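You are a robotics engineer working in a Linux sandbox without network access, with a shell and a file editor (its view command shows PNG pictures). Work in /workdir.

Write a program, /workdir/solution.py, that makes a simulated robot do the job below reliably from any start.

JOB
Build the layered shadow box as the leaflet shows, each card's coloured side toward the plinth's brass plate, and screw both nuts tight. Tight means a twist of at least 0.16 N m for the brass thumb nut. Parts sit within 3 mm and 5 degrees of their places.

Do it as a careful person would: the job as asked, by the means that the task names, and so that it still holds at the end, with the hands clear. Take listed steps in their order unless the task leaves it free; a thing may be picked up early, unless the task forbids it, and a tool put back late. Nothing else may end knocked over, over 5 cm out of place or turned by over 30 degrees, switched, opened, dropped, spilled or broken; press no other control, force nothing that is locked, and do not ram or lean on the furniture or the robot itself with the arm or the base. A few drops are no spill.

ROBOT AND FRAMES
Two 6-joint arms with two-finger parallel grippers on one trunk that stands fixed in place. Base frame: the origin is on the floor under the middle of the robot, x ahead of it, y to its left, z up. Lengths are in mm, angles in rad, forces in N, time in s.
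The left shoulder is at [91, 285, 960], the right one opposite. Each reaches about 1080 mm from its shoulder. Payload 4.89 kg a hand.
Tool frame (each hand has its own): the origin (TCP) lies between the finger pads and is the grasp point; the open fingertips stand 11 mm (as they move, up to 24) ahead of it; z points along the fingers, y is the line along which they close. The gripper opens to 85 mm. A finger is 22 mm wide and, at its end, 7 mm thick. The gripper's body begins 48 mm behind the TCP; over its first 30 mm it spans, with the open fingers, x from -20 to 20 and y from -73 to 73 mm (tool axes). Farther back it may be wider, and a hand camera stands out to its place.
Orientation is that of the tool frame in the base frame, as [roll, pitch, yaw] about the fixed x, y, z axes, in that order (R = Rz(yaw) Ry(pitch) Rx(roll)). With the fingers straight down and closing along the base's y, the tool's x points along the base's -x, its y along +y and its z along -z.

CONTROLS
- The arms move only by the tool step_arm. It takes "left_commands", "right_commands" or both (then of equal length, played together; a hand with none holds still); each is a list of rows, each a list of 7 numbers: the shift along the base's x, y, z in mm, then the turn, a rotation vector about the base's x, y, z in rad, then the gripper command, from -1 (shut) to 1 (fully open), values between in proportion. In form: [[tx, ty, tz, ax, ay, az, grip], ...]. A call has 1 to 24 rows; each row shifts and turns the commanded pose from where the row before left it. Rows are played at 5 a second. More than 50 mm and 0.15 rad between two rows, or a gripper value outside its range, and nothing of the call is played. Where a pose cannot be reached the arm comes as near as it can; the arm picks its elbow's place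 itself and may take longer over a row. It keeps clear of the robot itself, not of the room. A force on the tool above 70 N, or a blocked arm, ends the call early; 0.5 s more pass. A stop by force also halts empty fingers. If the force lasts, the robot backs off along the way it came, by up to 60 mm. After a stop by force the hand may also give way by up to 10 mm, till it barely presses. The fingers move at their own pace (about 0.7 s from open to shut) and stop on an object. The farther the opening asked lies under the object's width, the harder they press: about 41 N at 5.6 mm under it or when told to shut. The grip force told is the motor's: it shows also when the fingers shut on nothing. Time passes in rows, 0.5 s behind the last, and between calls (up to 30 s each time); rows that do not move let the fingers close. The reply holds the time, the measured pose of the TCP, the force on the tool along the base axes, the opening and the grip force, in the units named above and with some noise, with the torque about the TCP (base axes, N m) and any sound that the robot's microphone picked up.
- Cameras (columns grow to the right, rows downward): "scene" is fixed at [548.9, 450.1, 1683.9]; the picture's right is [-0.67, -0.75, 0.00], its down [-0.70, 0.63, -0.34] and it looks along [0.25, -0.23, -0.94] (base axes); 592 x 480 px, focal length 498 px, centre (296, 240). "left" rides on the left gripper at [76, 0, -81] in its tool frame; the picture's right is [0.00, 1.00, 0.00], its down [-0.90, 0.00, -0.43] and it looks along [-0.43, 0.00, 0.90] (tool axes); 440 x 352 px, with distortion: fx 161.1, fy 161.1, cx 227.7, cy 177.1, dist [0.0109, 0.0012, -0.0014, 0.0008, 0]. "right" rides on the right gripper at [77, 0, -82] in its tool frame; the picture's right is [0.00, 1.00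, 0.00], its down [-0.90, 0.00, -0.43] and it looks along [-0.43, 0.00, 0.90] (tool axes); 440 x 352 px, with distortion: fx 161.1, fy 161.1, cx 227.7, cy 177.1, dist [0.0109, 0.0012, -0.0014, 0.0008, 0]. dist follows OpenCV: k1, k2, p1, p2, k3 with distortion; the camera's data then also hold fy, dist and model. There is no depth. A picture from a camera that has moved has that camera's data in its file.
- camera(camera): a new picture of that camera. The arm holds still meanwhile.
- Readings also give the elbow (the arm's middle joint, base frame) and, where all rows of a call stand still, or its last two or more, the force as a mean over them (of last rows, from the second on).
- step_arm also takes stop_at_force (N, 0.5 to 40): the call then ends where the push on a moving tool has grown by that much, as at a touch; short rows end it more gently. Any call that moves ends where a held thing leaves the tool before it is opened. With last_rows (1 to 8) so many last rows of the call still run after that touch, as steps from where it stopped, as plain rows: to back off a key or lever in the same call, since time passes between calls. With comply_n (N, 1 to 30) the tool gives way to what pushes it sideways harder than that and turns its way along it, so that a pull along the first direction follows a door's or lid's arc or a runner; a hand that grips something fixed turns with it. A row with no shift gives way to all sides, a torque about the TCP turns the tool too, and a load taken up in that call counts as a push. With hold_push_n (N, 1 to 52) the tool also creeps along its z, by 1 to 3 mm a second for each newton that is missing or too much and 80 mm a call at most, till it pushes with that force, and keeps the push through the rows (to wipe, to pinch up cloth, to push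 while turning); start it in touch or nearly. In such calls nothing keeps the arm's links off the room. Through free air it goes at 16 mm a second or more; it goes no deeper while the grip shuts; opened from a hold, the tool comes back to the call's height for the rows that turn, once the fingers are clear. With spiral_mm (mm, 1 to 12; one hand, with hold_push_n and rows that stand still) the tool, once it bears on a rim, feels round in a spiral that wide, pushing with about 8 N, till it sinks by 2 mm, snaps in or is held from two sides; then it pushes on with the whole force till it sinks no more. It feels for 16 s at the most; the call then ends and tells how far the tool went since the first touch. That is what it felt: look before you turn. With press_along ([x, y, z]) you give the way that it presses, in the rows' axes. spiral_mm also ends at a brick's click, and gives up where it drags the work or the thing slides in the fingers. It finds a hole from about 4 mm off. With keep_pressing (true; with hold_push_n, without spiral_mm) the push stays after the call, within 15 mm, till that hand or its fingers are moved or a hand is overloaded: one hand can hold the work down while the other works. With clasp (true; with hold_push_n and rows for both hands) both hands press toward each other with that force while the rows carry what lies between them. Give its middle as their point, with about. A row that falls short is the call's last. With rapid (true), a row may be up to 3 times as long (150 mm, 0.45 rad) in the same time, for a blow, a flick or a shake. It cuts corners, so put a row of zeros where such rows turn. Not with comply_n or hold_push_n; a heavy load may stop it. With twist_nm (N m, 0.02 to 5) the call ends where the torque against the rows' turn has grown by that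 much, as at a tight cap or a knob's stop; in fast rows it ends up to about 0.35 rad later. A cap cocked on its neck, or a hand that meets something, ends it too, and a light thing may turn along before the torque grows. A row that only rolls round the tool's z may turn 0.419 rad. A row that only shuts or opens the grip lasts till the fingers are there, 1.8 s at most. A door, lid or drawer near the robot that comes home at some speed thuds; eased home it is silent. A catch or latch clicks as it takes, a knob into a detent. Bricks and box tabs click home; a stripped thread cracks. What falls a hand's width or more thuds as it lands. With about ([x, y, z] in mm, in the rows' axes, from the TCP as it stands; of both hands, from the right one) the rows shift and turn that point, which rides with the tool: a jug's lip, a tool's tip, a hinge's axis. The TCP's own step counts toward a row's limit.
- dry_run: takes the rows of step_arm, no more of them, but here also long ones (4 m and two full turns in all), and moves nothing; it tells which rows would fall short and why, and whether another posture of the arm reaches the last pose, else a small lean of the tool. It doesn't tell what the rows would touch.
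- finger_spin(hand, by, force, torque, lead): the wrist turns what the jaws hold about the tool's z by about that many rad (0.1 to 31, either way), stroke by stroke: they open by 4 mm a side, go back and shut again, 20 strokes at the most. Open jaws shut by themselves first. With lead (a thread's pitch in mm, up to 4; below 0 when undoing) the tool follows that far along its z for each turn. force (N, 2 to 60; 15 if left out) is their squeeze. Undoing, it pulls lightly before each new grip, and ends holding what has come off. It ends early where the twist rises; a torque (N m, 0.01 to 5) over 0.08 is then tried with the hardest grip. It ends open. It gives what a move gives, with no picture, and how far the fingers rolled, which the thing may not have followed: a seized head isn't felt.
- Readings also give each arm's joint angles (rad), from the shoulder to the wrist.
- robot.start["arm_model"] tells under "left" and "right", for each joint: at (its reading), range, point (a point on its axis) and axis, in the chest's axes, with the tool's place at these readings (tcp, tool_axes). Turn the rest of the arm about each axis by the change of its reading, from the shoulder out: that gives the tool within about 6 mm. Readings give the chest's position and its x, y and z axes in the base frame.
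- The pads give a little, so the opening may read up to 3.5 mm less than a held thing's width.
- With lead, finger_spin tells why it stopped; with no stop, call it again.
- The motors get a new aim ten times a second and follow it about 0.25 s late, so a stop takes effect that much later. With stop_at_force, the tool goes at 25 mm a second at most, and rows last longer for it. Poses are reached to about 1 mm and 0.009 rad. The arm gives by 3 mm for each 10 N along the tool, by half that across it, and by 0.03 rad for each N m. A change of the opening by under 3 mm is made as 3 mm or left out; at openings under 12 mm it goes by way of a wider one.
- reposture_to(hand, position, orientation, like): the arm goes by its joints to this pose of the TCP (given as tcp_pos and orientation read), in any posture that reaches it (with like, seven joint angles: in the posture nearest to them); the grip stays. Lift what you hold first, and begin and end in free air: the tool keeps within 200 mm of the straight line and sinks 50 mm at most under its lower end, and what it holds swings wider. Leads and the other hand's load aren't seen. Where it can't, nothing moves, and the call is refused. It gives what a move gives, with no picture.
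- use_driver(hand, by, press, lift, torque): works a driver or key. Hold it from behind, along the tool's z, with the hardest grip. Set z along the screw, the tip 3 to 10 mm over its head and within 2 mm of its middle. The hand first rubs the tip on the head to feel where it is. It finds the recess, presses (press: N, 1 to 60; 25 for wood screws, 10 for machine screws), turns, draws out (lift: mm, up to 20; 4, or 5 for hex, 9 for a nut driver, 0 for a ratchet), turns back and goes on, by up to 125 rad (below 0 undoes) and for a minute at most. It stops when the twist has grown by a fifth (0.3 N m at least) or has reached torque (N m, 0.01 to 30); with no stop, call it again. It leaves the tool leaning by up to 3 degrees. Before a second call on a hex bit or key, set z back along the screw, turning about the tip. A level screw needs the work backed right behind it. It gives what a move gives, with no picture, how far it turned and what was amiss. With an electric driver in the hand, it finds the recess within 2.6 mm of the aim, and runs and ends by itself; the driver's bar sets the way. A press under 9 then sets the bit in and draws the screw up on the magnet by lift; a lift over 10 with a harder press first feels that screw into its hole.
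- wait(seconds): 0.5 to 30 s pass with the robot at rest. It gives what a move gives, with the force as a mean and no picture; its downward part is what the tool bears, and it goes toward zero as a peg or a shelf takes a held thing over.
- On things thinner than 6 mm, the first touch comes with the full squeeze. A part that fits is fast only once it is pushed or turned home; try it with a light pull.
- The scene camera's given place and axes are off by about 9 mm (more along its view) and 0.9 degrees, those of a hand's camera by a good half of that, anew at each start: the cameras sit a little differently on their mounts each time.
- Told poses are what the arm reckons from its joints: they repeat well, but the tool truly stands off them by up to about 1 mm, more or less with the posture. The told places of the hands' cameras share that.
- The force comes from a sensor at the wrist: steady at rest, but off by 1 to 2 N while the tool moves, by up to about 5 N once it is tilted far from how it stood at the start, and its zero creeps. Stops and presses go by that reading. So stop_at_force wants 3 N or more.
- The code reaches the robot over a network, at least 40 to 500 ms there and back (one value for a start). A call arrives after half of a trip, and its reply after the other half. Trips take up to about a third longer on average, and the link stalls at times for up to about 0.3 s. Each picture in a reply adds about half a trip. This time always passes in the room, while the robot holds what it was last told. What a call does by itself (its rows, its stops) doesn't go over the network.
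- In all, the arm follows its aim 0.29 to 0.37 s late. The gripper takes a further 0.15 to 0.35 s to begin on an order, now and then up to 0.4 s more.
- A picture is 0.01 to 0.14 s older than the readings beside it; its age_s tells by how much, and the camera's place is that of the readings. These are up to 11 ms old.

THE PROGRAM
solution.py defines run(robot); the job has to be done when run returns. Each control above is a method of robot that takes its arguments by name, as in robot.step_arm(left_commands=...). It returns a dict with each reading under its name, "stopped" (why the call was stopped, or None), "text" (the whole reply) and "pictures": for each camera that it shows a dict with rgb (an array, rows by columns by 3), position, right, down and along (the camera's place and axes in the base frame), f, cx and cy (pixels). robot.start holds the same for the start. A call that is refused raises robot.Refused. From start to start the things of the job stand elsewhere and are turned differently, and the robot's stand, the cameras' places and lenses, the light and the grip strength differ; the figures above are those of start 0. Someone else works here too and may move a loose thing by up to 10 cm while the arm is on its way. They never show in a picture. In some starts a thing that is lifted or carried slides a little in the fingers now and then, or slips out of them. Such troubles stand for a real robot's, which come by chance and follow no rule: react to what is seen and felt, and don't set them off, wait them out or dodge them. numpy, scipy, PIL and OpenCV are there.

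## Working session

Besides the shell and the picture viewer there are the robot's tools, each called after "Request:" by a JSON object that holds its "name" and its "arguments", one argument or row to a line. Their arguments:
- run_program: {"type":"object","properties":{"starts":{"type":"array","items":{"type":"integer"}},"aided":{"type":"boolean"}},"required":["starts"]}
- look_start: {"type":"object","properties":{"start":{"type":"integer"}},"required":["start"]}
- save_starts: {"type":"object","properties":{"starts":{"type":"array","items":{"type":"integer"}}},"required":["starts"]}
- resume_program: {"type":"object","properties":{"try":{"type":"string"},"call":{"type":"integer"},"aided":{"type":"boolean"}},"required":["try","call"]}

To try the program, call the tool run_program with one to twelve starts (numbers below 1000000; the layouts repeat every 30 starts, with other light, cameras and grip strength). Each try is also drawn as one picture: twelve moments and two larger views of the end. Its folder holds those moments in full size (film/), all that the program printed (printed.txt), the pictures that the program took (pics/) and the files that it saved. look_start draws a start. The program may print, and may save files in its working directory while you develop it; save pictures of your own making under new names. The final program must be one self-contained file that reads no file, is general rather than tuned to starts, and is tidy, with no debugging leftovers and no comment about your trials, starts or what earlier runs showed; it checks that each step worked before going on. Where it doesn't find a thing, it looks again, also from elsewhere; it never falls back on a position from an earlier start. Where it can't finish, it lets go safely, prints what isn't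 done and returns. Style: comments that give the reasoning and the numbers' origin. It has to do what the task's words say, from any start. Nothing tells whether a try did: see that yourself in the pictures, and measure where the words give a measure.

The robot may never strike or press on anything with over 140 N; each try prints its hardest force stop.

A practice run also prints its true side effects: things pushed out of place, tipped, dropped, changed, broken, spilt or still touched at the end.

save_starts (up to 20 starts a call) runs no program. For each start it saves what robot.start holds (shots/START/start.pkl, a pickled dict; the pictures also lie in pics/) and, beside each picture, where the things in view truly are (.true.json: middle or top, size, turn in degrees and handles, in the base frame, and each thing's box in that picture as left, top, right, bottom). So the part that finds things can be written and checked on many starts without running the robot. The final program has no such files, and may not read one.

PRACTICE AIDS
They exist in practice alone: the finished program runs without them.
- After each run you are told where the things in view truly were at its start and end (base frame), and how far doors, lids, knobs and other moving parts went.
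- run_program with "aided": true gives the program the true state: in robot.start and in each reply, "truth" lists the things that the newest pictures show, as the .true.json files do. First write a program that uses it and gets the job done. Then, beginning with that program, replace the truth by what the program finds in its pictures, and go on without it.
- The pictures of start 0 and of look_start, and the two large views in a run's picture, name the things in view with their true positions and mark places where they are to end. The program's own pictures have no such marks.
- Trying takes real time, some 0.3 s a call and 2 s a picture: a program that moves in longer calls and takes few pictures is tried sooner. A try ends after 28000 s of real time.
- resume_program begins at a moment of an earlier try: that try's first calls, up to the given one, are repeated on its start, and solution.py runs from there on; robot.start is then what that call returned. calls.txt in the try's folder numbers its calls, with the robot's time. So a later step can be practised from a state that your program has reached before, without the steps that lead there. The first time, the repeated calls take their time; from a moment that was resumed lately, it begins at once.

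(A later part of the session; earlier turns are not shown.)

```bash
cd /workdir; sed -n 330,610p src/b_sight.py
```

```text
        world = self.world
        world.things = []
        outline = OUTLINES["board"] + OUTLINES["table"]
        outline.point[len(OUTLINES["board"].point):, 2] -= BOARD_THICKNESS
        nothing = self.blinds()

        def rate(poses, reach):
            return evidence([view], outline, poses, nothing, reach)[0]

        x, y, yaw = self.dice.uniform((650, 50, -20), (950, 500, 20), (4000, 3)).T
        poses = shift(x, y, 740 + BOARD_THICKNESS) @ turn(Z, yaw)
        poses = poses[np.argsort(-rate(poses, 8.0))[:20]]
        board = climb(rate, poses, np.array([20, 20, 0, 0, 0, 3]), 0 * Z, self.dice)[0]
        holders = [board @ shift(x, y, 0) @ turn(Z, 90) for x, y in HOLDERS]
        world.things = [
            Thing("board", "board", board), Thing("table", "table", board @ shift(-BOARD_THICKNESS * Z)),
            Thing("leaflet", "leaflet", board @ shift(188.5, 0, -BOARD_THICKNESS) @ turn(Y, -60)),
            *(Thing("holder", "holder", pose) for pose in holders),
            *(Thing("pin", "pin", board @ shift(x, y, 0)) for x, y in PINS),
            *(Thing(name, "card", pose) for name, pose in zip(LAYERS, holders))]
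        return merit_of([view], OUTLINES["board"], board[None], self.blinds(world.one("board")))[0] > 0

    def balance(self, views):
        """Take the camera's colour cast and brightness from the lit parts of the board."""
        board = self.world.one("board")
        blinds = self.blinds(board)
        colours = [view.beside(view.edges(OUTLINES["board"], board.pose[None], blinds), 6)[0] for view in views]
        views[0].camera.white = views[0].camera.white * np.percentile(np.vstack(colours), 65, axis=0)

    def adjust(self, views, things, reaches):
        """Fit the camera's seat and these things to the pictures, all together."""
        world = self.world
        loose = {(views[0].camera,): MOUNT_SLACK,
                 (world.one("board"), *world.all("holder"), *world.all("pin"), *world.all("card")): 8 * STANDING,
                 (world.one("table"), world.one("leaflet")): 8 * STANDING}
        for thing in things:
            if thing.kind in ("plinth", "roof", "wall", "card"):
                loose[thing,] = (4, 0, 0, 0, 0, 0) if thing.kind == "card" else 4 * STANDING
        fit(views, things, loose, world.things, reaches)

    def calibrate(self):
        """Find the board and how the left camera sits; returns the pictures taken for it."""
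        world, camera = self.world, self.cameras["left"]
        for y in (300, 180, 380):
            views = [self.look_from(aim(np.array([570.0, y, 1160]), (800, y, 750), -X))]
            if not self.find_board(views[0]):
                continue
            board = world.one("board").pose
            views += [self.look_from(aim(carry(board, eye), carry(board, target), up))
                      for eye, target, up in ROUND]
            # A fit that took wrong edges for the board's is begun anew from another guess.
            for _ in range(6):
                self.balance(views[:1])
                self.adjust(views, world.things[:3], (12, 10, 8, 6, 4, 3))
                self.balance(views)
                if self.support(world.things[:1], views) > 0.45:
                    return views
                camera.pose = nudge(MOUNT_SLACK * self.dice.normal(size=6))
                self.find_board(views[0])
        raise GiveUp("the board is not in sight")

    def sort_cards(self, views):
        """Tell which card stands in which holder, and which way it faces."""
        cards = self.world.all("card")
        poses = np.array([[card.pose @ half @ shift(along * X) for half in HALF_TURNS[::3]
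                           for along in range(-12, 13, 4)] for card in cards])
        merit = np.array([[merit_of(views, OUTLINES[name], row, blinds) for name in LAYERS]
                          for row, blinds in zip(poses, map(self.blinds, cards))])
        for slot, layer in zip(*linear_sum_assignment(-merit.max(2))):
            cards[layer].pose = poses[slot, merit[slot, layer].argmax()]

    def face_plinth(self, views):
        """Turn the plinth's frame so that its -y face is the one with the brass plate."""
        plinth = self.world.one("plinth")
        plate = np.array([(x, -63, z) for x in range(-28, 29, 4) for z in (8, 12)])
        blinds, views = self.blinds(plinth), list(views)
        for attempt in range(5):
            votes = 0.0
            for view, (sign, half) in itertools.product(views, zip((1, -1), HALF_TURNS[::3])):
                seen = carry(inv(view.pose) @ plinth.pose @ half, plate)
                squarely = unit(carry(inv(plinth.pose @ half), view.pose[:3, 3]) - plate[0])[1] < -0.4
                colours = view.colours(view.project(seen[view.shows(seen, blinds) & squarely]))
                # Blue over green is about 0.5 in brass and 0.85 in walnut.
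                votes += sign * np.clip((0.72 - colours[:, 2] / colours[:, 1]) / 0.1, -1, 1).sum()
            if abs(votes) > 15:
                plinth.pose = plinth.pose @ HALF_TURNS[0 if votes > 0 else 3]
                return
            side = plinth.pose @ HALF_TURNS[3 * (attempt % 2)]
            views += self.look_at(carry(side, plate - 2 * Y), self.blinds(), 200, views[-2:], -side[:3, 1])
        raise GiveUp("the plinth's brass plate is not in sight")

    def survey(self):
        """Find everything. Each thing found tells what hides what, so the large ones go first."""
        world = self.world
        views = self.calibrate()
        self.sort_cards(views)
        known, middle, options = world.things, world.one("board").pose, []
        # The plinth and the roof can pass for each other, so either is tried first.
        for kinds in itertools.permutations(("plinth", "roof")):
            world.things = list(known)
            for thing in (Thing(kind, kind, middle) for kind in kinds):
                if self.match(thing, views, self.rough_poses(thing, views, True), True):
                    world.things.append(thing)
            options.append((sum(self.support([thing], views) for thing in world.things[len(known):]),
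                            world.things))
        world.things = max(options, key=first)[1]
        for kind in [kind for kind in ("plinth", "roof") if not world.all(kind)] + ["wall", "wall"]:
            thing = Thing(kind, kind, middle)
            if not (self.match(thing, views, self.rough_poses(thing, views, True), True)
                    or self.hunt(thing, views, True)):
                raise GiveUp(f"the {kind} is nowhere to be seen")
            world.things.append(thing)
        self.adjust(views, world.things, (3, 2, 1.5, 1.5))
        self.face_plinth(views)
        self.find_nuts(views, 3)        # one that hides behind a card shows once the cards are in

    # -- keeping track

    def watch(self):
        """A picture of the box from the front, by the right camera."""
        helper, place = self.world.right, self.world.one("plinth").place
        # Held upright, the camera would bring the wrist's last joint to its end.
        post = aim(place + (-320, -110, 190), place + (0, 0, 130), Z + 0.8 * Y, 20)
        if norm(between(helper.pose, post)[0]) > 15:
            helper.travel(post)
        return self.look("right")

    def calibrate_right(self, views):
        """Find how the right camera sat for these pictures, by what the left one has found."""
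        world, camera = self.world, views[0].camera
        white, fits = camera.white, []
        things = [thing for thing in world.things if thing.kind != "nut" and thing is not world.left.load]
        for guess in range(5):
            camera.pose, camera.white = nudge(min(guess, 1) * MOUNT_SLACK * self.dice.normal(size=6)), white
            self.balance(views)
            fit(views, things, {(camera,): MOUNT_SLACK}, world.things, (8, 6, 4, 3, 2, 1.5))
            self.balance(views)
            fits.append((self.support(things, views), camera.pose, camera.white))
        _, camera.pose, camera.white = max(fits, key=first)

    def views_of(self, part):
        """The left camera has a card edge-on, and the roof hides the box from it."""
        return [self.watch(), self.look()] if part.kind in ("card", "roof") else [self.look()]

    def landmarks(self, thing):
        """The thing, and of the box on a plinth what has clear edges: the cards stand in shade."""
        return [part for part in self.world.family(thing) if part is thing or part.kind in ("wall", "roof")]

    def refit(self, part, views, slack, starts, reaches=(3, 2, 1.5, 1.5)):
        """Fit the part from each of these poses, the likeliest first, and keep the best fit if
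        the pictures bear it out; returns whether they do. A built part is fitted with the plinth."""
        world = self.world
        if part.kind == "nut":
            brass = self.brass_around(part, views, starts[len(starts) // 2])
            best = climb(brass.rate, starts, np.array(slack), part.middle, self.dice)[0]
            found = brass.support(best) > BRASS_BORNE_OUT
            part.pose = best if found else part.pose
            return found
        base = world.one("plinth") if part in world.built else part
        things, marks = world.family(base), list(dict.fromkeys([part, *self.landmarks(base)]))
        loose = {(mark,): PLAY for mark in marks if mark is not base}
        loose.update({tuple(things): 2 * STANDING, tuple(world.family(part)): slack})

        def restore(poses):
            for thing, pose in zip(things, poses):
                thing.pose = pose

        def verdict():
            # Among many look-alike edges, a match off the likeliest pose has to be clearly better.
            support = self.support(self.landmarks(part), views)
            moved = norm(carry(part.pose, part.middle) - carry(starts[0], part.middle))
            return support - 0.07 * np.clip(moved / 2.5 - 1, 0, 1), support, [thing.pose for thing in things]

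        begun = [thing.pose for thing in things]
        world.put(part, starts[0])
        fits = [verdict()]
        for start in starts:
            restore(begun)
            world.put(part, start)
            fit(views, marks, loose, world.things, reaches)
            fits.append(verdict())
        _, support, poses = max(fits, key=first)
        restore(poses if support > BORNE_OUT else begun)
        return support > BORNE_OUT

    def rivals(self, thing, views):
        """Poses to compare with the thing's. A wall looks much the same when turned round, and a
        plinth or roof that has been pushed along its own edges still matches in part."""
        if thing.kind == "wall":
            return [thing.pose @ shift(thing.middle) @ HALF_TURNS[3] @ shift(-thing.middle)]
        if thing.kind not in ("plinth", "roof"):
            return []
        top = next((part for part in self.world.family(thing) if part.kind == "roof"), thing)
        rate = self.rater(top, views, 1 + len(OUTLINES[top.name].point) // 100)
        twists = self.dice.uniform(-1, 1, (600, 6)) * (1, 1, 0, 0, 0, 0.3) * (self.dice.random((600, 6)) < 0.7)
        starts = top.pose @ nudge(twists * self.dice.choice((15, 50), (600, 1)))
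        best = climb(rate, starts[np.argsort(-rate(starts, 4.0))[:8]], 4 * STANDING, top.middle, self.dice)
        return best[:2] @ inv(top.pose) @ thing.pose

    def still_there(self, thing, views):
        """Follow a shift of the thing; returns whether it is in sight near where it was."""
        # A card's foot stays in its holder, but it may lean by 4 degrees.
        slack = (1, 0.5, 0, 1.5, 0, 0.3) if thing.kind == "card" else 2.5 * STANDING
        starts = np.array([thing.pose, *self.rivals(thing, views)])
        return self.refit(thing, views, slack, starts, (5, 3, 2, 1.5, 1.5))

    def confirm(self, thing):
        """Look once more before the fingers go down; returns whether they may.

        The view from just over the fingers may be poor. So a thing that has only now been found
        from close by is trusted: the fingers will feel if it is gone.
        """
        thing = self.world.one("plinth") if thing in self.world.built else thing
        fresh, self.fresh, before = self.fresh, None, thing.pose
        if self.still_there(thing, [self.look()]):
            return max(map(norm, between(before, thing.pose))) < 8
        return thing is fresh

    def find_again(self, thing, *guesses):
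        """Look closely at each of the poses that the thing may have, and failing that hunt for it."""
        views, self.fresh = [], thing
        for pose in guesses:
            self.world.put(thing, pose)
            close = self.look_closely(thing)
            views += close
            lying = thing.kind == "nut" or self.world.astray(thing)
            if self.match(thing, close, pose[None], False) if lying else self.still_there(thing, close):
                return
        if len(self.world.family(thing)) > 1:
            # The box cannot have gone far, and the fingers will feel if it is not where it was.
            self.hunt(thing, views, True, [thing.pose], patience=2)
        elif not self.hunt(thing, views, thing.kind == "plinth", guesses):
            raise GiveUp(f"the {thing.name} is nowhere to be seen")

    def measure_hold(self):
        """See with the right camera how a part sits in the left hand, whichever way that is."""
        arm, views = self.world.left, []
        part = arm.load
        points = carry(part.pose, OUTLINES[part.name].point[::3])
        face = -(part.pose @ SLABS[part.kind][0])[:3, 1]
        fingers = gripper_boxes(arm.opening).at(arm.pose)
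        for _ in range(2):
            views += self.look_at(points, Boxes.join([self.blinds(part), fingers]), 230, views,
                                  face * np.sign(face[2] + 0.6), "right")
        if not views:
            raise NoWay("the right camera has no place to look from")
        # The arm's small errors differ from those at its post, so these pictures get their own fit.
        views[0].camera = views[-1].camera = Camera()
        self.calibrate_right(views)
        tips = arm.pose @ shift(fingertip(0) * Z)
        swung = tips @ turn(Y, np.arange(-40, 41, 8)) @ inv(tips) @ part.pose
        if not self.match(part, views, swung, False):
            part.pose = arm.pose @ arm.hold
            raise Trouble(f"it cannot be seen how the {part.name} sits in the fingers")
        arm.hold = inv(arm.pose) @ part.pose

    def check_load(self):
        """See how far the load has slid in the fingers, and where the plinth stands; returns
        whether the plinth is in sight."""
        arm = self.world.left
        load, views = arm.load, self.views_of(arm.load)
        slides = shift(0, 0, -np.arange(0, 4 if load.kind == "nut" else 16, 4))
        slid = np.array([load.pose, *(slides @ arm.pose @ arm.first_hold)])
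        in_sight = self.still_there(self.world.one("plinth"), views)
        if self.refit(load, views, IN_HAND[load.kind], slid):
            arm.hold = inv(arm.pose) @ load.pose
        return in_sight

    def height_over_seat(self, part, seat):
        """Note the part as built; returns how high it looks to stand over its seat, or infinity
        if it is not seen there."""
        world, plinth = self.world, self.world.one("plinth")
        world.built[part], part.pose = seat, plinth.pose @ seat
        starts = shift(0, 0, np.arange(0, 25, 5)) @ part.pose
        found = self.refit(part, self.views_of(part), (0.5, 0.5, 3, 0.7, 0.7, 0.3), starts)
        height = part.place[2] - (plinth.pose @ seat)[2, 3]
        world.put(plinth, plinth.pose)
        return height if found else np.inf
```

```bash
cd /workdir; cat src/a_base.py
```

```text
"""Build the layered shadow box and screw its two thumb nuts tight.

The left arm does the work, because the right one cannot reach the plinth. The right hand
serves as a second camera that sees a carried card from the front.

Lengths are in mm and angles in degrees. A pose is a 4x4 matrix in the base frame.
"""
import collections
import contextlib
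import itertools
import operator

import cv2
import numpy as np
from scipy.optimize import linear_sum_assignment
from scipy.sparse.csgraph import dijkstra
from scipy.spatial.transform import Rotation


class Trouble(Exception):
    """A step did not go as planned and may be tried again."""


class Slipped(Trouble):
    """The carried part has left the fingers."""


class NoWay(Trouble):
    """The arm cannot get there without touching something."""


class GiveUp(Exception):
    """The job cannot be finished."""


# ------------------------------------------------------------------------------- geometry

X, Y, Z = np.eye(3)
DOWN = np.diag([-1.0, 1.0, -1.0, 1.0])     # fingers straight down, camera toward the robot
norm = np.linalg.norm
inv = np.linalg.inv
first = operator.itemgetter(0)             # options are tuples that begin with their merit


def shift(x, y=None, z=None):
    """Pure translation, from three numbers or one vector; arrays give arrays of poses."""
    way = np.asarray(x, float) if y is None else np.stack(np.broadcast_arrays(x, y, z), -1)
    poses = np.tile(np.eye(4), (*way.shape[:-1], 1, 1))
    poses[..., :3, 3] = way
    return poses


def turn(axis, angle=1.0):
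    """Pure rotation by the rotation vector axis * angle; arrays give arrays of poses."""
    spin = np.asarray(angle, float)[..., None] * axis
    poses = shift(0 * spin)
    poses[..., :3, :3] = Rotation.from_rotvec(spin, degrees=True).as_matrix()
    return poses


def unit(v):
    return v / np.maximum(norm(v, axis=-1, keepdims=True), 1e-9)


def carry(pose, points):
    """Points given in the pose's frame, in the base frame."""
    return np.asarray(points, float) @ pose[:3, :3].T + pose[:3, 3]


def frame(origin, z, x_hint):
    """The pose with this z axis whose x axis is nearest to x_hint."""
    pose = shift(origin)
    pose[:3, 2] = unit(np.asarray(z, float))
    pose[:3, 1] = unit(np.cross(pose[:3, 2], x_hint))
    pose[:3, 0] = np.cross(pose[:3, 1], pose[:3, 2])
    return pose


def between(a, b):
    """Translation and rotation vector, in base axes, that lead from pose a to pose b."""
    spin = Rotation.from_matrix(b[:3, :3] @ a[:3, :3].T).as_rotvec(degrees=True)
    return b[:3, 3] - a[:3, 3], spin


def sweep(a, b, step=12.0):
    """Poses along the straight way from a to b; a degree moves the wrist by about 3 mm."""
    way, spin = between(a, b)
    share = np.linspace(0, 1, int((norm(way) + 3 * norm(spin)) / step) + 2)[:, None]
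    poses = np.tile(a, (len(share), 1, 1))
    poses[:, :3, 3] += share * way
    poses[:, :3, :3] = Rotation.from_rotvec(share * spin, degrees=True).as_matrix() @ a[:3, :3]
    return poses


def tilt_of(pose):
    return np.degrees(np.arccos(np.clip(pose[2, 2], -1, 1)))


def yaw_of(pose):
    return np.degrees(np.arctan2(pose[1, 0], pose[0, 0]))


class Boxes:
    """Oriented boxes: frames (..., k, 4, 4) at their middles and half sizes (k, 3)."""

    def __init__(self, frames, half):
        self.frames, self.half = frames, half

    @staticmethod
    def of(*extents):
        """From (x0, x1, y0, y1, z0, z1) tuples."""
        ends = np.array(extents, float).reshape(-1, 3, 2)
        return Boxes(shift(ends.mean(2)), np.ptp(ends, axis=2) / 2)

    @staticmethod
    def join(sets):
        sets = sets or [Boxes.of()]
        return Boxes(np.concatenate([s.frames for s in sets], axis=-3),
                     np.concatenate([s.half for s in sets]))

    def at(self, poses):
        return Boxes(poses[..., None, :, :] @ self.frames, self.half)

    def gaps(self, others, cap=30.0):
        """For each of this set's poses, the clearance of each box to each of the other boxes,
        at most cap. Those have one pose, or as many as this set."""
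        frames = self.frames.reshape(-1, len(self.half), 4, 4)
        back = np.broadcast_to(inv(others.frames), (len(frames), len(others.half), 4, 4))
        local = np.einsum("nmij,nkj->nkmi", back[..., :3, :], frames[..., 3], optimize=True)
        rough = norm(np.maximum(abs(local) - others.half, 0), axis=-1)
        n, k, m = np.nonzero(rough - norm(self.half, axis=1)[:, None] < cap)
        # Separating-axis test on the pairs that are near: 3 + 3 face normals, 9 edge pairs.
        rel = back[n, m] @ frames[n, k]
        r, t, a, b = rel[:, :3, :3], rel[:, :3, 3], others.half[m], self.half[k]
        q = abs(r)
        i, j = [1, 2, 0], [2, 0, 1]
        edges = (abs(t[:, j, None] * r[:, i] - t[:, i, None] * r[:, j])
                 - a[:, i, None] * q[:, j] - a[:, j, None] * q[:, i]
                 - b[:, None, i] * q[:, :, j] - b[:, None, j] * q[:, :, i])
        edges = np.where(q < 0.999, edges / np.sqrt(np.maximum(1 - q * q, 1e-6)), -np.inf)
        apart = np.hstack([abs(t) - a - np.einsum("pij,pj->pi", q, b),
                           abs(np.einsum("pij,pi->pj", r, t)) - b - np.einsum("pij,pi->pj", q, a),
                           edges.reshape(-1, 9)]).max(1)
        gaps = np.full(rough.shape, cap)
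        gaps[n, k, m] = np.minimum(apart, cap)
        return gaps

    def gap(self, others, cap=30.0):
        return self.gaps(others, cap).min((1, 2), initial=cap)

    def distance(self, points):
        """From each point to the nearest box; below zero inside it."""
        least = np.full(len(points), np.inf)
        for back, half in zip(inv(self.frames), self.half):
            least = np.minimum(least, (abs(carry(back, points)) - half).max(1))
        return least

    def hit(self, eye, rays):
        """At which multiple of each ray from the eye it first enters a box."""
        least = np.full(len(rays), np.inf)
        for back, half in zip(inv(self.frames), self.half):
            start, ray = carry(back, eye), rays @ back[:3, :3].T + 1e-9
            near, far = (-half - start) / ray, (half - start) / ray
            enter, leave = np.minimum(near, far).max(1), np.maximum(near, far).min(1)
            least = np.where((0 < enter) & (enter < np.minimum(leave, least)), enter, least)
        return least


# ------------------------------------------------------------------------------- the parts
# Sizes were measured in calibrated pictures. Each part's origin is the middle of its foot.

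PLINTH_TOP = 20.0           # the brass plate is on the plinth's -y face
ROD_X, ROD_TOP = 70.0, 141.0
WALL_X, WALL_HEIGHT = 67.0, 101.0       # a wall's middle; its grooves face its own +x
CARD_HEIGHT = 100.0         # a card's coloured side is its -y face
GROOVE_PITCH = 14.0
ROOF_THICKNESS, CREST_TOP = 8.0, 38.0
NUT_COLLAR, NUT_HEAD, NUT_HEIGHT = 5.0, 10.0, 15.0      # the head's underside, middle and top
BOARD_THICKNESS = 9.0
ROOM_WALL = 350.0           # from the middle of the board's place on the table

# The leaflet's order, from the back of the box to the front.
LAYERS = ("yellow card", "pink card", "purple card", "blue card", "green card", "black card",
          "clear pane")

SOLIDS = {
    "plinth": Boxes.of((-88, 88, -62, 62, 0, PLINTH_TOP),
                       (-73, -67, -3, 3, PLINTH_TOP, ROD_TOP), (67, 73, -3, 3, PLINTH_TOP, ROD_TOP)),
    "wall": Boxes.of((-10, 4, -56, 56, 0, WALL_HEIGHT), (-10, 10, -52, 52, 0, WALL_HEIGHT)),
    "card": Boxes.of((-62, 62, -1.5, 1.5, 0, CARD_HEIGHT)),
    "roof": Boxes.of(*((-88, 88, y0, y1, 0, ROOF_THICKNESS) for y0, y1 in ((-9, 9), (-62, -48), (48, 62))),
                     (-88, -50, -62, 62, 0, ROOF_THICKNESS), (50, 88, -62, 62, 0, ROOF_THICKNESS),
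                     (-26, 26, -6, 6, ROOF_THICKNESS, CREST_TOP)),
    "nut": Boxes.of((-12, 12, -12, 12, 0, NUT_HEIGHT)),
    "holder": Boxes.of((-44, 44, -10, -2, 0, 14), (-44, 44, 2, 10, 0, 14)),
    "pin": Boxes.of((-3, 3, -3, 3, 0, 21)),
    # The board's origin is the middle of its top, with x pointing away from the robot.
    "board": Boxes.of((-180, 180, -255, 255, -BOARD_THICKNESS, 0)),
    # The table's origin lies under the board's; the room's wall runs along its left edge.
    "table": Boxes.of((-200, 400, -280, 340, -40, 0), (-900, 600, ROOM_WALL, 450, -700, 1200)),
    # The leaflet's origin is the middle of its lower edge; x runs up its leaning face.
    "leaflet": Boxes.of((0, 305, -210, 210, -10, 0)),
}
GRIP_WIDTH = {"wall": 20.0, "card": 3.0, "roof": 12.0, "nut": 24.0}

# The flat parts as slabs: a frame in the middle with y across the large faces, and the size.
SLABS = {"card": (shift(0, 0, CARD_HEIGHT / 2), (124, 3, CARD_HEIGHT)),
         "wall": (shift(0, 0, WALL_HEIGHT / 2) @ turn(Z, 90), (104, 20, WALL_HEIGHT)),
         "roof": (shift(0, 0, ROOF_THICKNESS / 2) @ turn(X, 90), (176, ROOF_THICKNESS, 124))}


class Thing:
    def __init__(self, name, kind, pose):
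        self.name, self.kind, self.pose = name, kind, pose

    @property
    def boxes(self):
        return SOLIDS[self.kind].at(self.pose)

    @property
    def place(self):
        return self.pose[:3, 3]

    @property
    def middle(self):
        """The middle of its main box, in its own frame."""
        return SOLIDS[self.kind].frames[0, :3, 3]


# ------------------------------------------------------------------------------- the arms


def fingertip(opening):
    """How far the fingertips stand ahead of the TCP: they swing on links 57 mm long."""
    return 24.2 - 57 + np.sqrt(57 ** 2 - (opening / 2 - 5) ** 2)


def gripper_boxes(opening):
    """Pads, finger links, knuckles, palm, camera, its bracket and flange in the tool's frame.
    The sizes were found by touching the table's edge."""
    tip, inner = fingertip(opening), opening / 2
    knuckle = 63 + opening / 8.5
    sides = [(-x, x, s * inner, s * (inner + y), back, front) for s in (-1, 1)
             for x, y, back, front in ((11, 7.5, tip - 38, tip), (8, 13.5, tip - 42, tip - 6),
                                       (16, 36, tip - 62, tip - 41),
                                       (20, 18 + (knuckle - inner) / 2, -55, tip - 62))]
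    return Boxes.of(*sides, (-20, 20, -inner, inner, -55, -48),
                    (-20, 20, -knuckle, knuckle, -84, -55),
                    (-38, 38, -38, 38, -150, -75), (38, 108, -24, 24, -125, -70),
                    (-54, -38, -17, 17, -125, -78), (-42, 42, -42, 42, -285, -150))


class Posture:
    """Closed-form inverse kinematics of one arm for an array of tool poses.

    The lengths are read off robot.start["arm_model"]: the base axis stands at (60, +-420),
    the shoulder at z 960, the links are 425 and 392 long, the wrist's centre lies 242 behind
    the TCP and 134 inward of the arm's plane, and the wrist's two offsets are 100 and 127.
    """

    def __init__(self, side, poses):
        self.shoulder = np.array([60.0, 420.0 * side, 960.0])
        z = poses[:, :3, 2]
        self.centre = poses[:, :3, 3] - 242 * z
        out = self.centre - self.shoulder
        heading = (np.arctan2(out[:, 1], out[:, 0])
                   + side * np.arcsin(134 / np.maximum(norm(out[:, :2], axis=1), 135)))
        self.normal = np.stack([-np.sin(heading), np.cos(heading), 0 * heading], 1)
        self.link = unit(np.cross(z, self.normal))
        self.wrist = self.centre - 100 * self.link + 127 * side * self.normal
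        self.stretch = norm(self.wrist - self.shoulder, axis=1)
        self.roll = np.degrees(np.arccos(np.clip(-(poses[:, :3, 0] * self.link).sum(1), -1, 1)))
        self.skew = np.degrees(np.arcsin(np.clip(abs((z * self.normal).sum(1)), 0, 1)))
        along = unit(self.wrist - self.shoulder)
        bend = np.arccos(np.clip((self.stretch ** 2 + 392 ** 2 - 425 ** 2)
                                 / (2 * 392 * self.stretch), -1, 1))[:, None]
        self.forearm = np.cos(bend) * along - np.sin(bend) * np.cross(along, self.normal)
        self.fold = 90 + np.degrees(np.arctan2(-(self.forearm * self.link).sum(1),
                                               (np.cross(self.forearm, self.normal) * self.link).sum(1)))
        self.inward = -side * self.normal

    def spare(self, room_wall):
        """The least reserve, in mm or degrees, to any of the arm's limits."""
        return np.min([814 - self.stretch,              # 817 is a straight elbow
                       self.stretch - 200,
                       168 - self.roll,                 # the last joint turns +-175
                       178 - self.fold,                # the wrist's first joint ends at 183
                       65 - self.skew,                  # at 90 the wrist is singular
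                       room_wall - 88 - self.wrist[:, 1]], axis=0)  # its housing is 75 thick

    def boxes(self):
        """The wrist's housings, the forearm, and the upper arm, which lies 138 inward of it."""
        forearm, inward = self.forearm, self.inward
        upper = self.wrist - 392 * forearm - self.shoulder
        frames = np.tile(np.eye(4), (len(forearm), 4, 1, 1))
        for k, (middle, x) in enumerate(((self.centre - 50 * self.link, self.link),
                                         (self.wrist + 64 * inward, self.link),
                                         (self.wrist - 196 * forearm, forearm),
                                         (self.shoulder + upper / 2 + 138 * inward, unit(upper)))):
            frames[:, k, :3] = np.stack([x, self.normal, np.cross(x, self.normal), middle], 2)
        return Boxes(frames, np.array([[90.0, 45, 45], [45, 110, 45], [230, 45, 45], [275, 70, 65]]))


class Arm:
    """One arm: its readings, what it carries, and moves that keep clear of the known things."""

    def __init__(self, world, hand):
        self.world, self.hand = world, hand
        self.side = 1 if hand == "left" else -1
        self.asked = 85.0           # the opening asked for
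        self.load = None            # the carried Thing
        self.hold = None            # its pose in the tool's frame
        self.first_hold = None      # the same before any sliding; None for a makeshift hold

    # -- state

    def reading(self, name):
        return self.world.readings[f"{self.hand}_{name}"]

    @property
    def pose(self):
        pose = shift(self.reading("tcp_pos"))
        pose[:3, :3] = Rotation.from_euler("xyz", self.reading("orientation")).as_matrix()
        return pose

    @property
    def opening(self):
        return self.reading("opening")

    def boxes(self, poses=None, opening=None):
        poses = self.pose[None] if poses is None else poses
        opening = self.opening if opening is None else opening
        return Boxes.join([gripper_boxes(opening).at(poses), Posture(self.side, poses).boxes()])

    def laden(self, poses, opening):
        """The arm's boxes with those of its load."""
        load = [SOLIDS[self.load.kind].at(poses @ self.hold)] if self.load else []
        return Boxes.join([self.boxes(poses, opening), *load])

    def spare(self, poses):
        return Posture(self.side, poses).spare(self.world.room_wall)

    # -- planning

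    def route(self, goal, margin):
        """Poses to pass on the way to the goal, or None: the shortest way through a small
        graph of poses above both ends, whose edges are checked only when a way uses them."""
        start = self.pose
        fixed = self.world.obstacles(self, self.load)

        def free(poses):
            gaps = self.laden(poses, max(self.opening, self.asked)).gaps(fixed)
            return np.c_[gaps.reshape(len(poses), -1), self.spare(poses) + margin]

        nodes = [start, goal]
        for end in (start, goal):
            home = unit((Posture(self.side, end[None]).shoulder - end[:3, 3]) * (1, 1, 0))
            nodes += [shift(up * Z + back * home) @ end
                      for up in (0, 25, 60, 100, 150) for back in (0, 20, 50, 120) if up + back]
            nodes += [shift(-back * end[:3, 2]) @ end for back in (30, 80)]
        for x, y, z in itertools.product((560, 700), (150, 320), (1020, 1100)):
            place = shift(x, y if self.side > 0 else y - 400, z)
            nodes += [place @ turn(Z, yaw) @ DOWN for yaw in (-120, -50, 50, 120)]
        nodes = np.array(nodes)
        room = free(nodes)
        if room[1].min() < -3:
            return None
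        # What is close together at either end may stay as close on the way.
        need = np.minimum(margin, room[:2].min(0) - 1.5)
        nodes = nodes[(room >= need).all(1)]
        cosine = (np.einsum("aij,bij->ab", nodes[:, :3, :3], nodes[:, :3, :3]) - 1) / 2
        cost = (40 + norm(nodes[:, None, :3, 3] - nodes[None, :, :3, 3], axis=2)
                + 4 * np.degrees(np.arccos(np.clip(cosine, -1, 1))))
        checked = set()
        while True:
            length, before = dijkstra(cost, indices=0, return_predecessors=True)
            if np.isinf(length[1]):
                return None
            way = [1]
            while way[0]:
                way.insert(0, before[way[0]])
            for a, b in zip(way, way[1:]):
                if (a, b) not in checked:
                    if (free(sweep(nodes[a], nodes[b])) < need).any():
                        cost[a, b] = cost[b, a] = np.inf
                        break
                    checked.add((a, b))
            else:
                return list(nodes[way[1:]])

    # -- moving

    def rows(self, way=np.zeros(3), spin=np.zeros(3), step=36.0, swing=7.5):
        """Equal rows for a straight move, each of at most step mm and swing degrees."""
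        count = int(np.ceil(max(norm(way) / step, norm(spin) / swing, 1e-6)))
        row = [*(np.asarray(way) / count), *np.radians(spin / count), self.asked / 42.5 - 1]
        return [[float(v) for v in row]] * count

    def take(self, reply):
        """Note a reply's readings, and whether the load is still between the fingers."""
        self.world.readings = reply
        if self.load:
            self.load.pose = self.pose @ self.hold
            if self.opening < GRIP_WIDTH[self.load.kind] / 3 or "left the tool" in str(reply["stopped"]):
                name, self.load = self.load.name, None
                raise Slipped(f"the {name} slipped out of the fingers")
        return reply["stopped"]

    def play(self, rows, **options):
        """Play rows; returns why they were stopped, if they were."""
        for k in range(0, len(rows), 24):
            commands = {f"{self.hand}_commands": rows[k:k + 24]}
            stopped = self.take(self.world.robot.step_arm(**commands, **options))
            if stopped:
                return stopped
        return None

    def follow(self, poses, step=36.0):
        """Go through the poses, pausing at each so that the lagging arm cuts no corner."""
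        rows = []
        for a, b in zip([self.pose] + poses, poses):
            rows += self.rows(*between(a, b), step) + self.rows()
        stopped = self.play(rows)
        if stopped:
            raise Trouble(f"the {self.hand} arm was {stopped}")
        if max(map(norm, between(self.pose, poses[-1]))) > 10:
            raise NoWay(f"the {self.hand} arm fell short of its goal")

    def travel(self, goal, opening=None):
        if opening is not None:
            self.asked = opening
        way = self.route(goal, 10.0) or self.route(goal, 4.0) or self.route(goal, 1.0)
        if way is None:
            raise NoWay(f"no free way for the {self.hand} arm")
        self.follow(way)

    def settle(self, goal, point=np.zeros(3)):
        """Go straight to the goal and take out what is left of the error at this tool point."""
        self.follow([goal], step=15.0)
        for _ in range(3):
            error = carry(goal, point) - carry(self.pose, point)
            spin = between(self.pose, goal)[1]
            if norm(spin) > 0.45:
                self.follow([goal])
            elif norm(error) > 0.35:
                self.follow([shift(error) @ self.pose])
            else:
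                break

    def feel(self, way, force, speed=25.0):
        """Move straight until the push grows by force; returns whether it touched."""
        return bool(self.play(self.rows(way, step=speed / 5) + self.rows(), stop_at_force=force))

    def grip(self, opening):
        self.asked = opening
        self.play(self.rows())

    def release(self, opening):
        self.load = None
        self.grip(opening)
```

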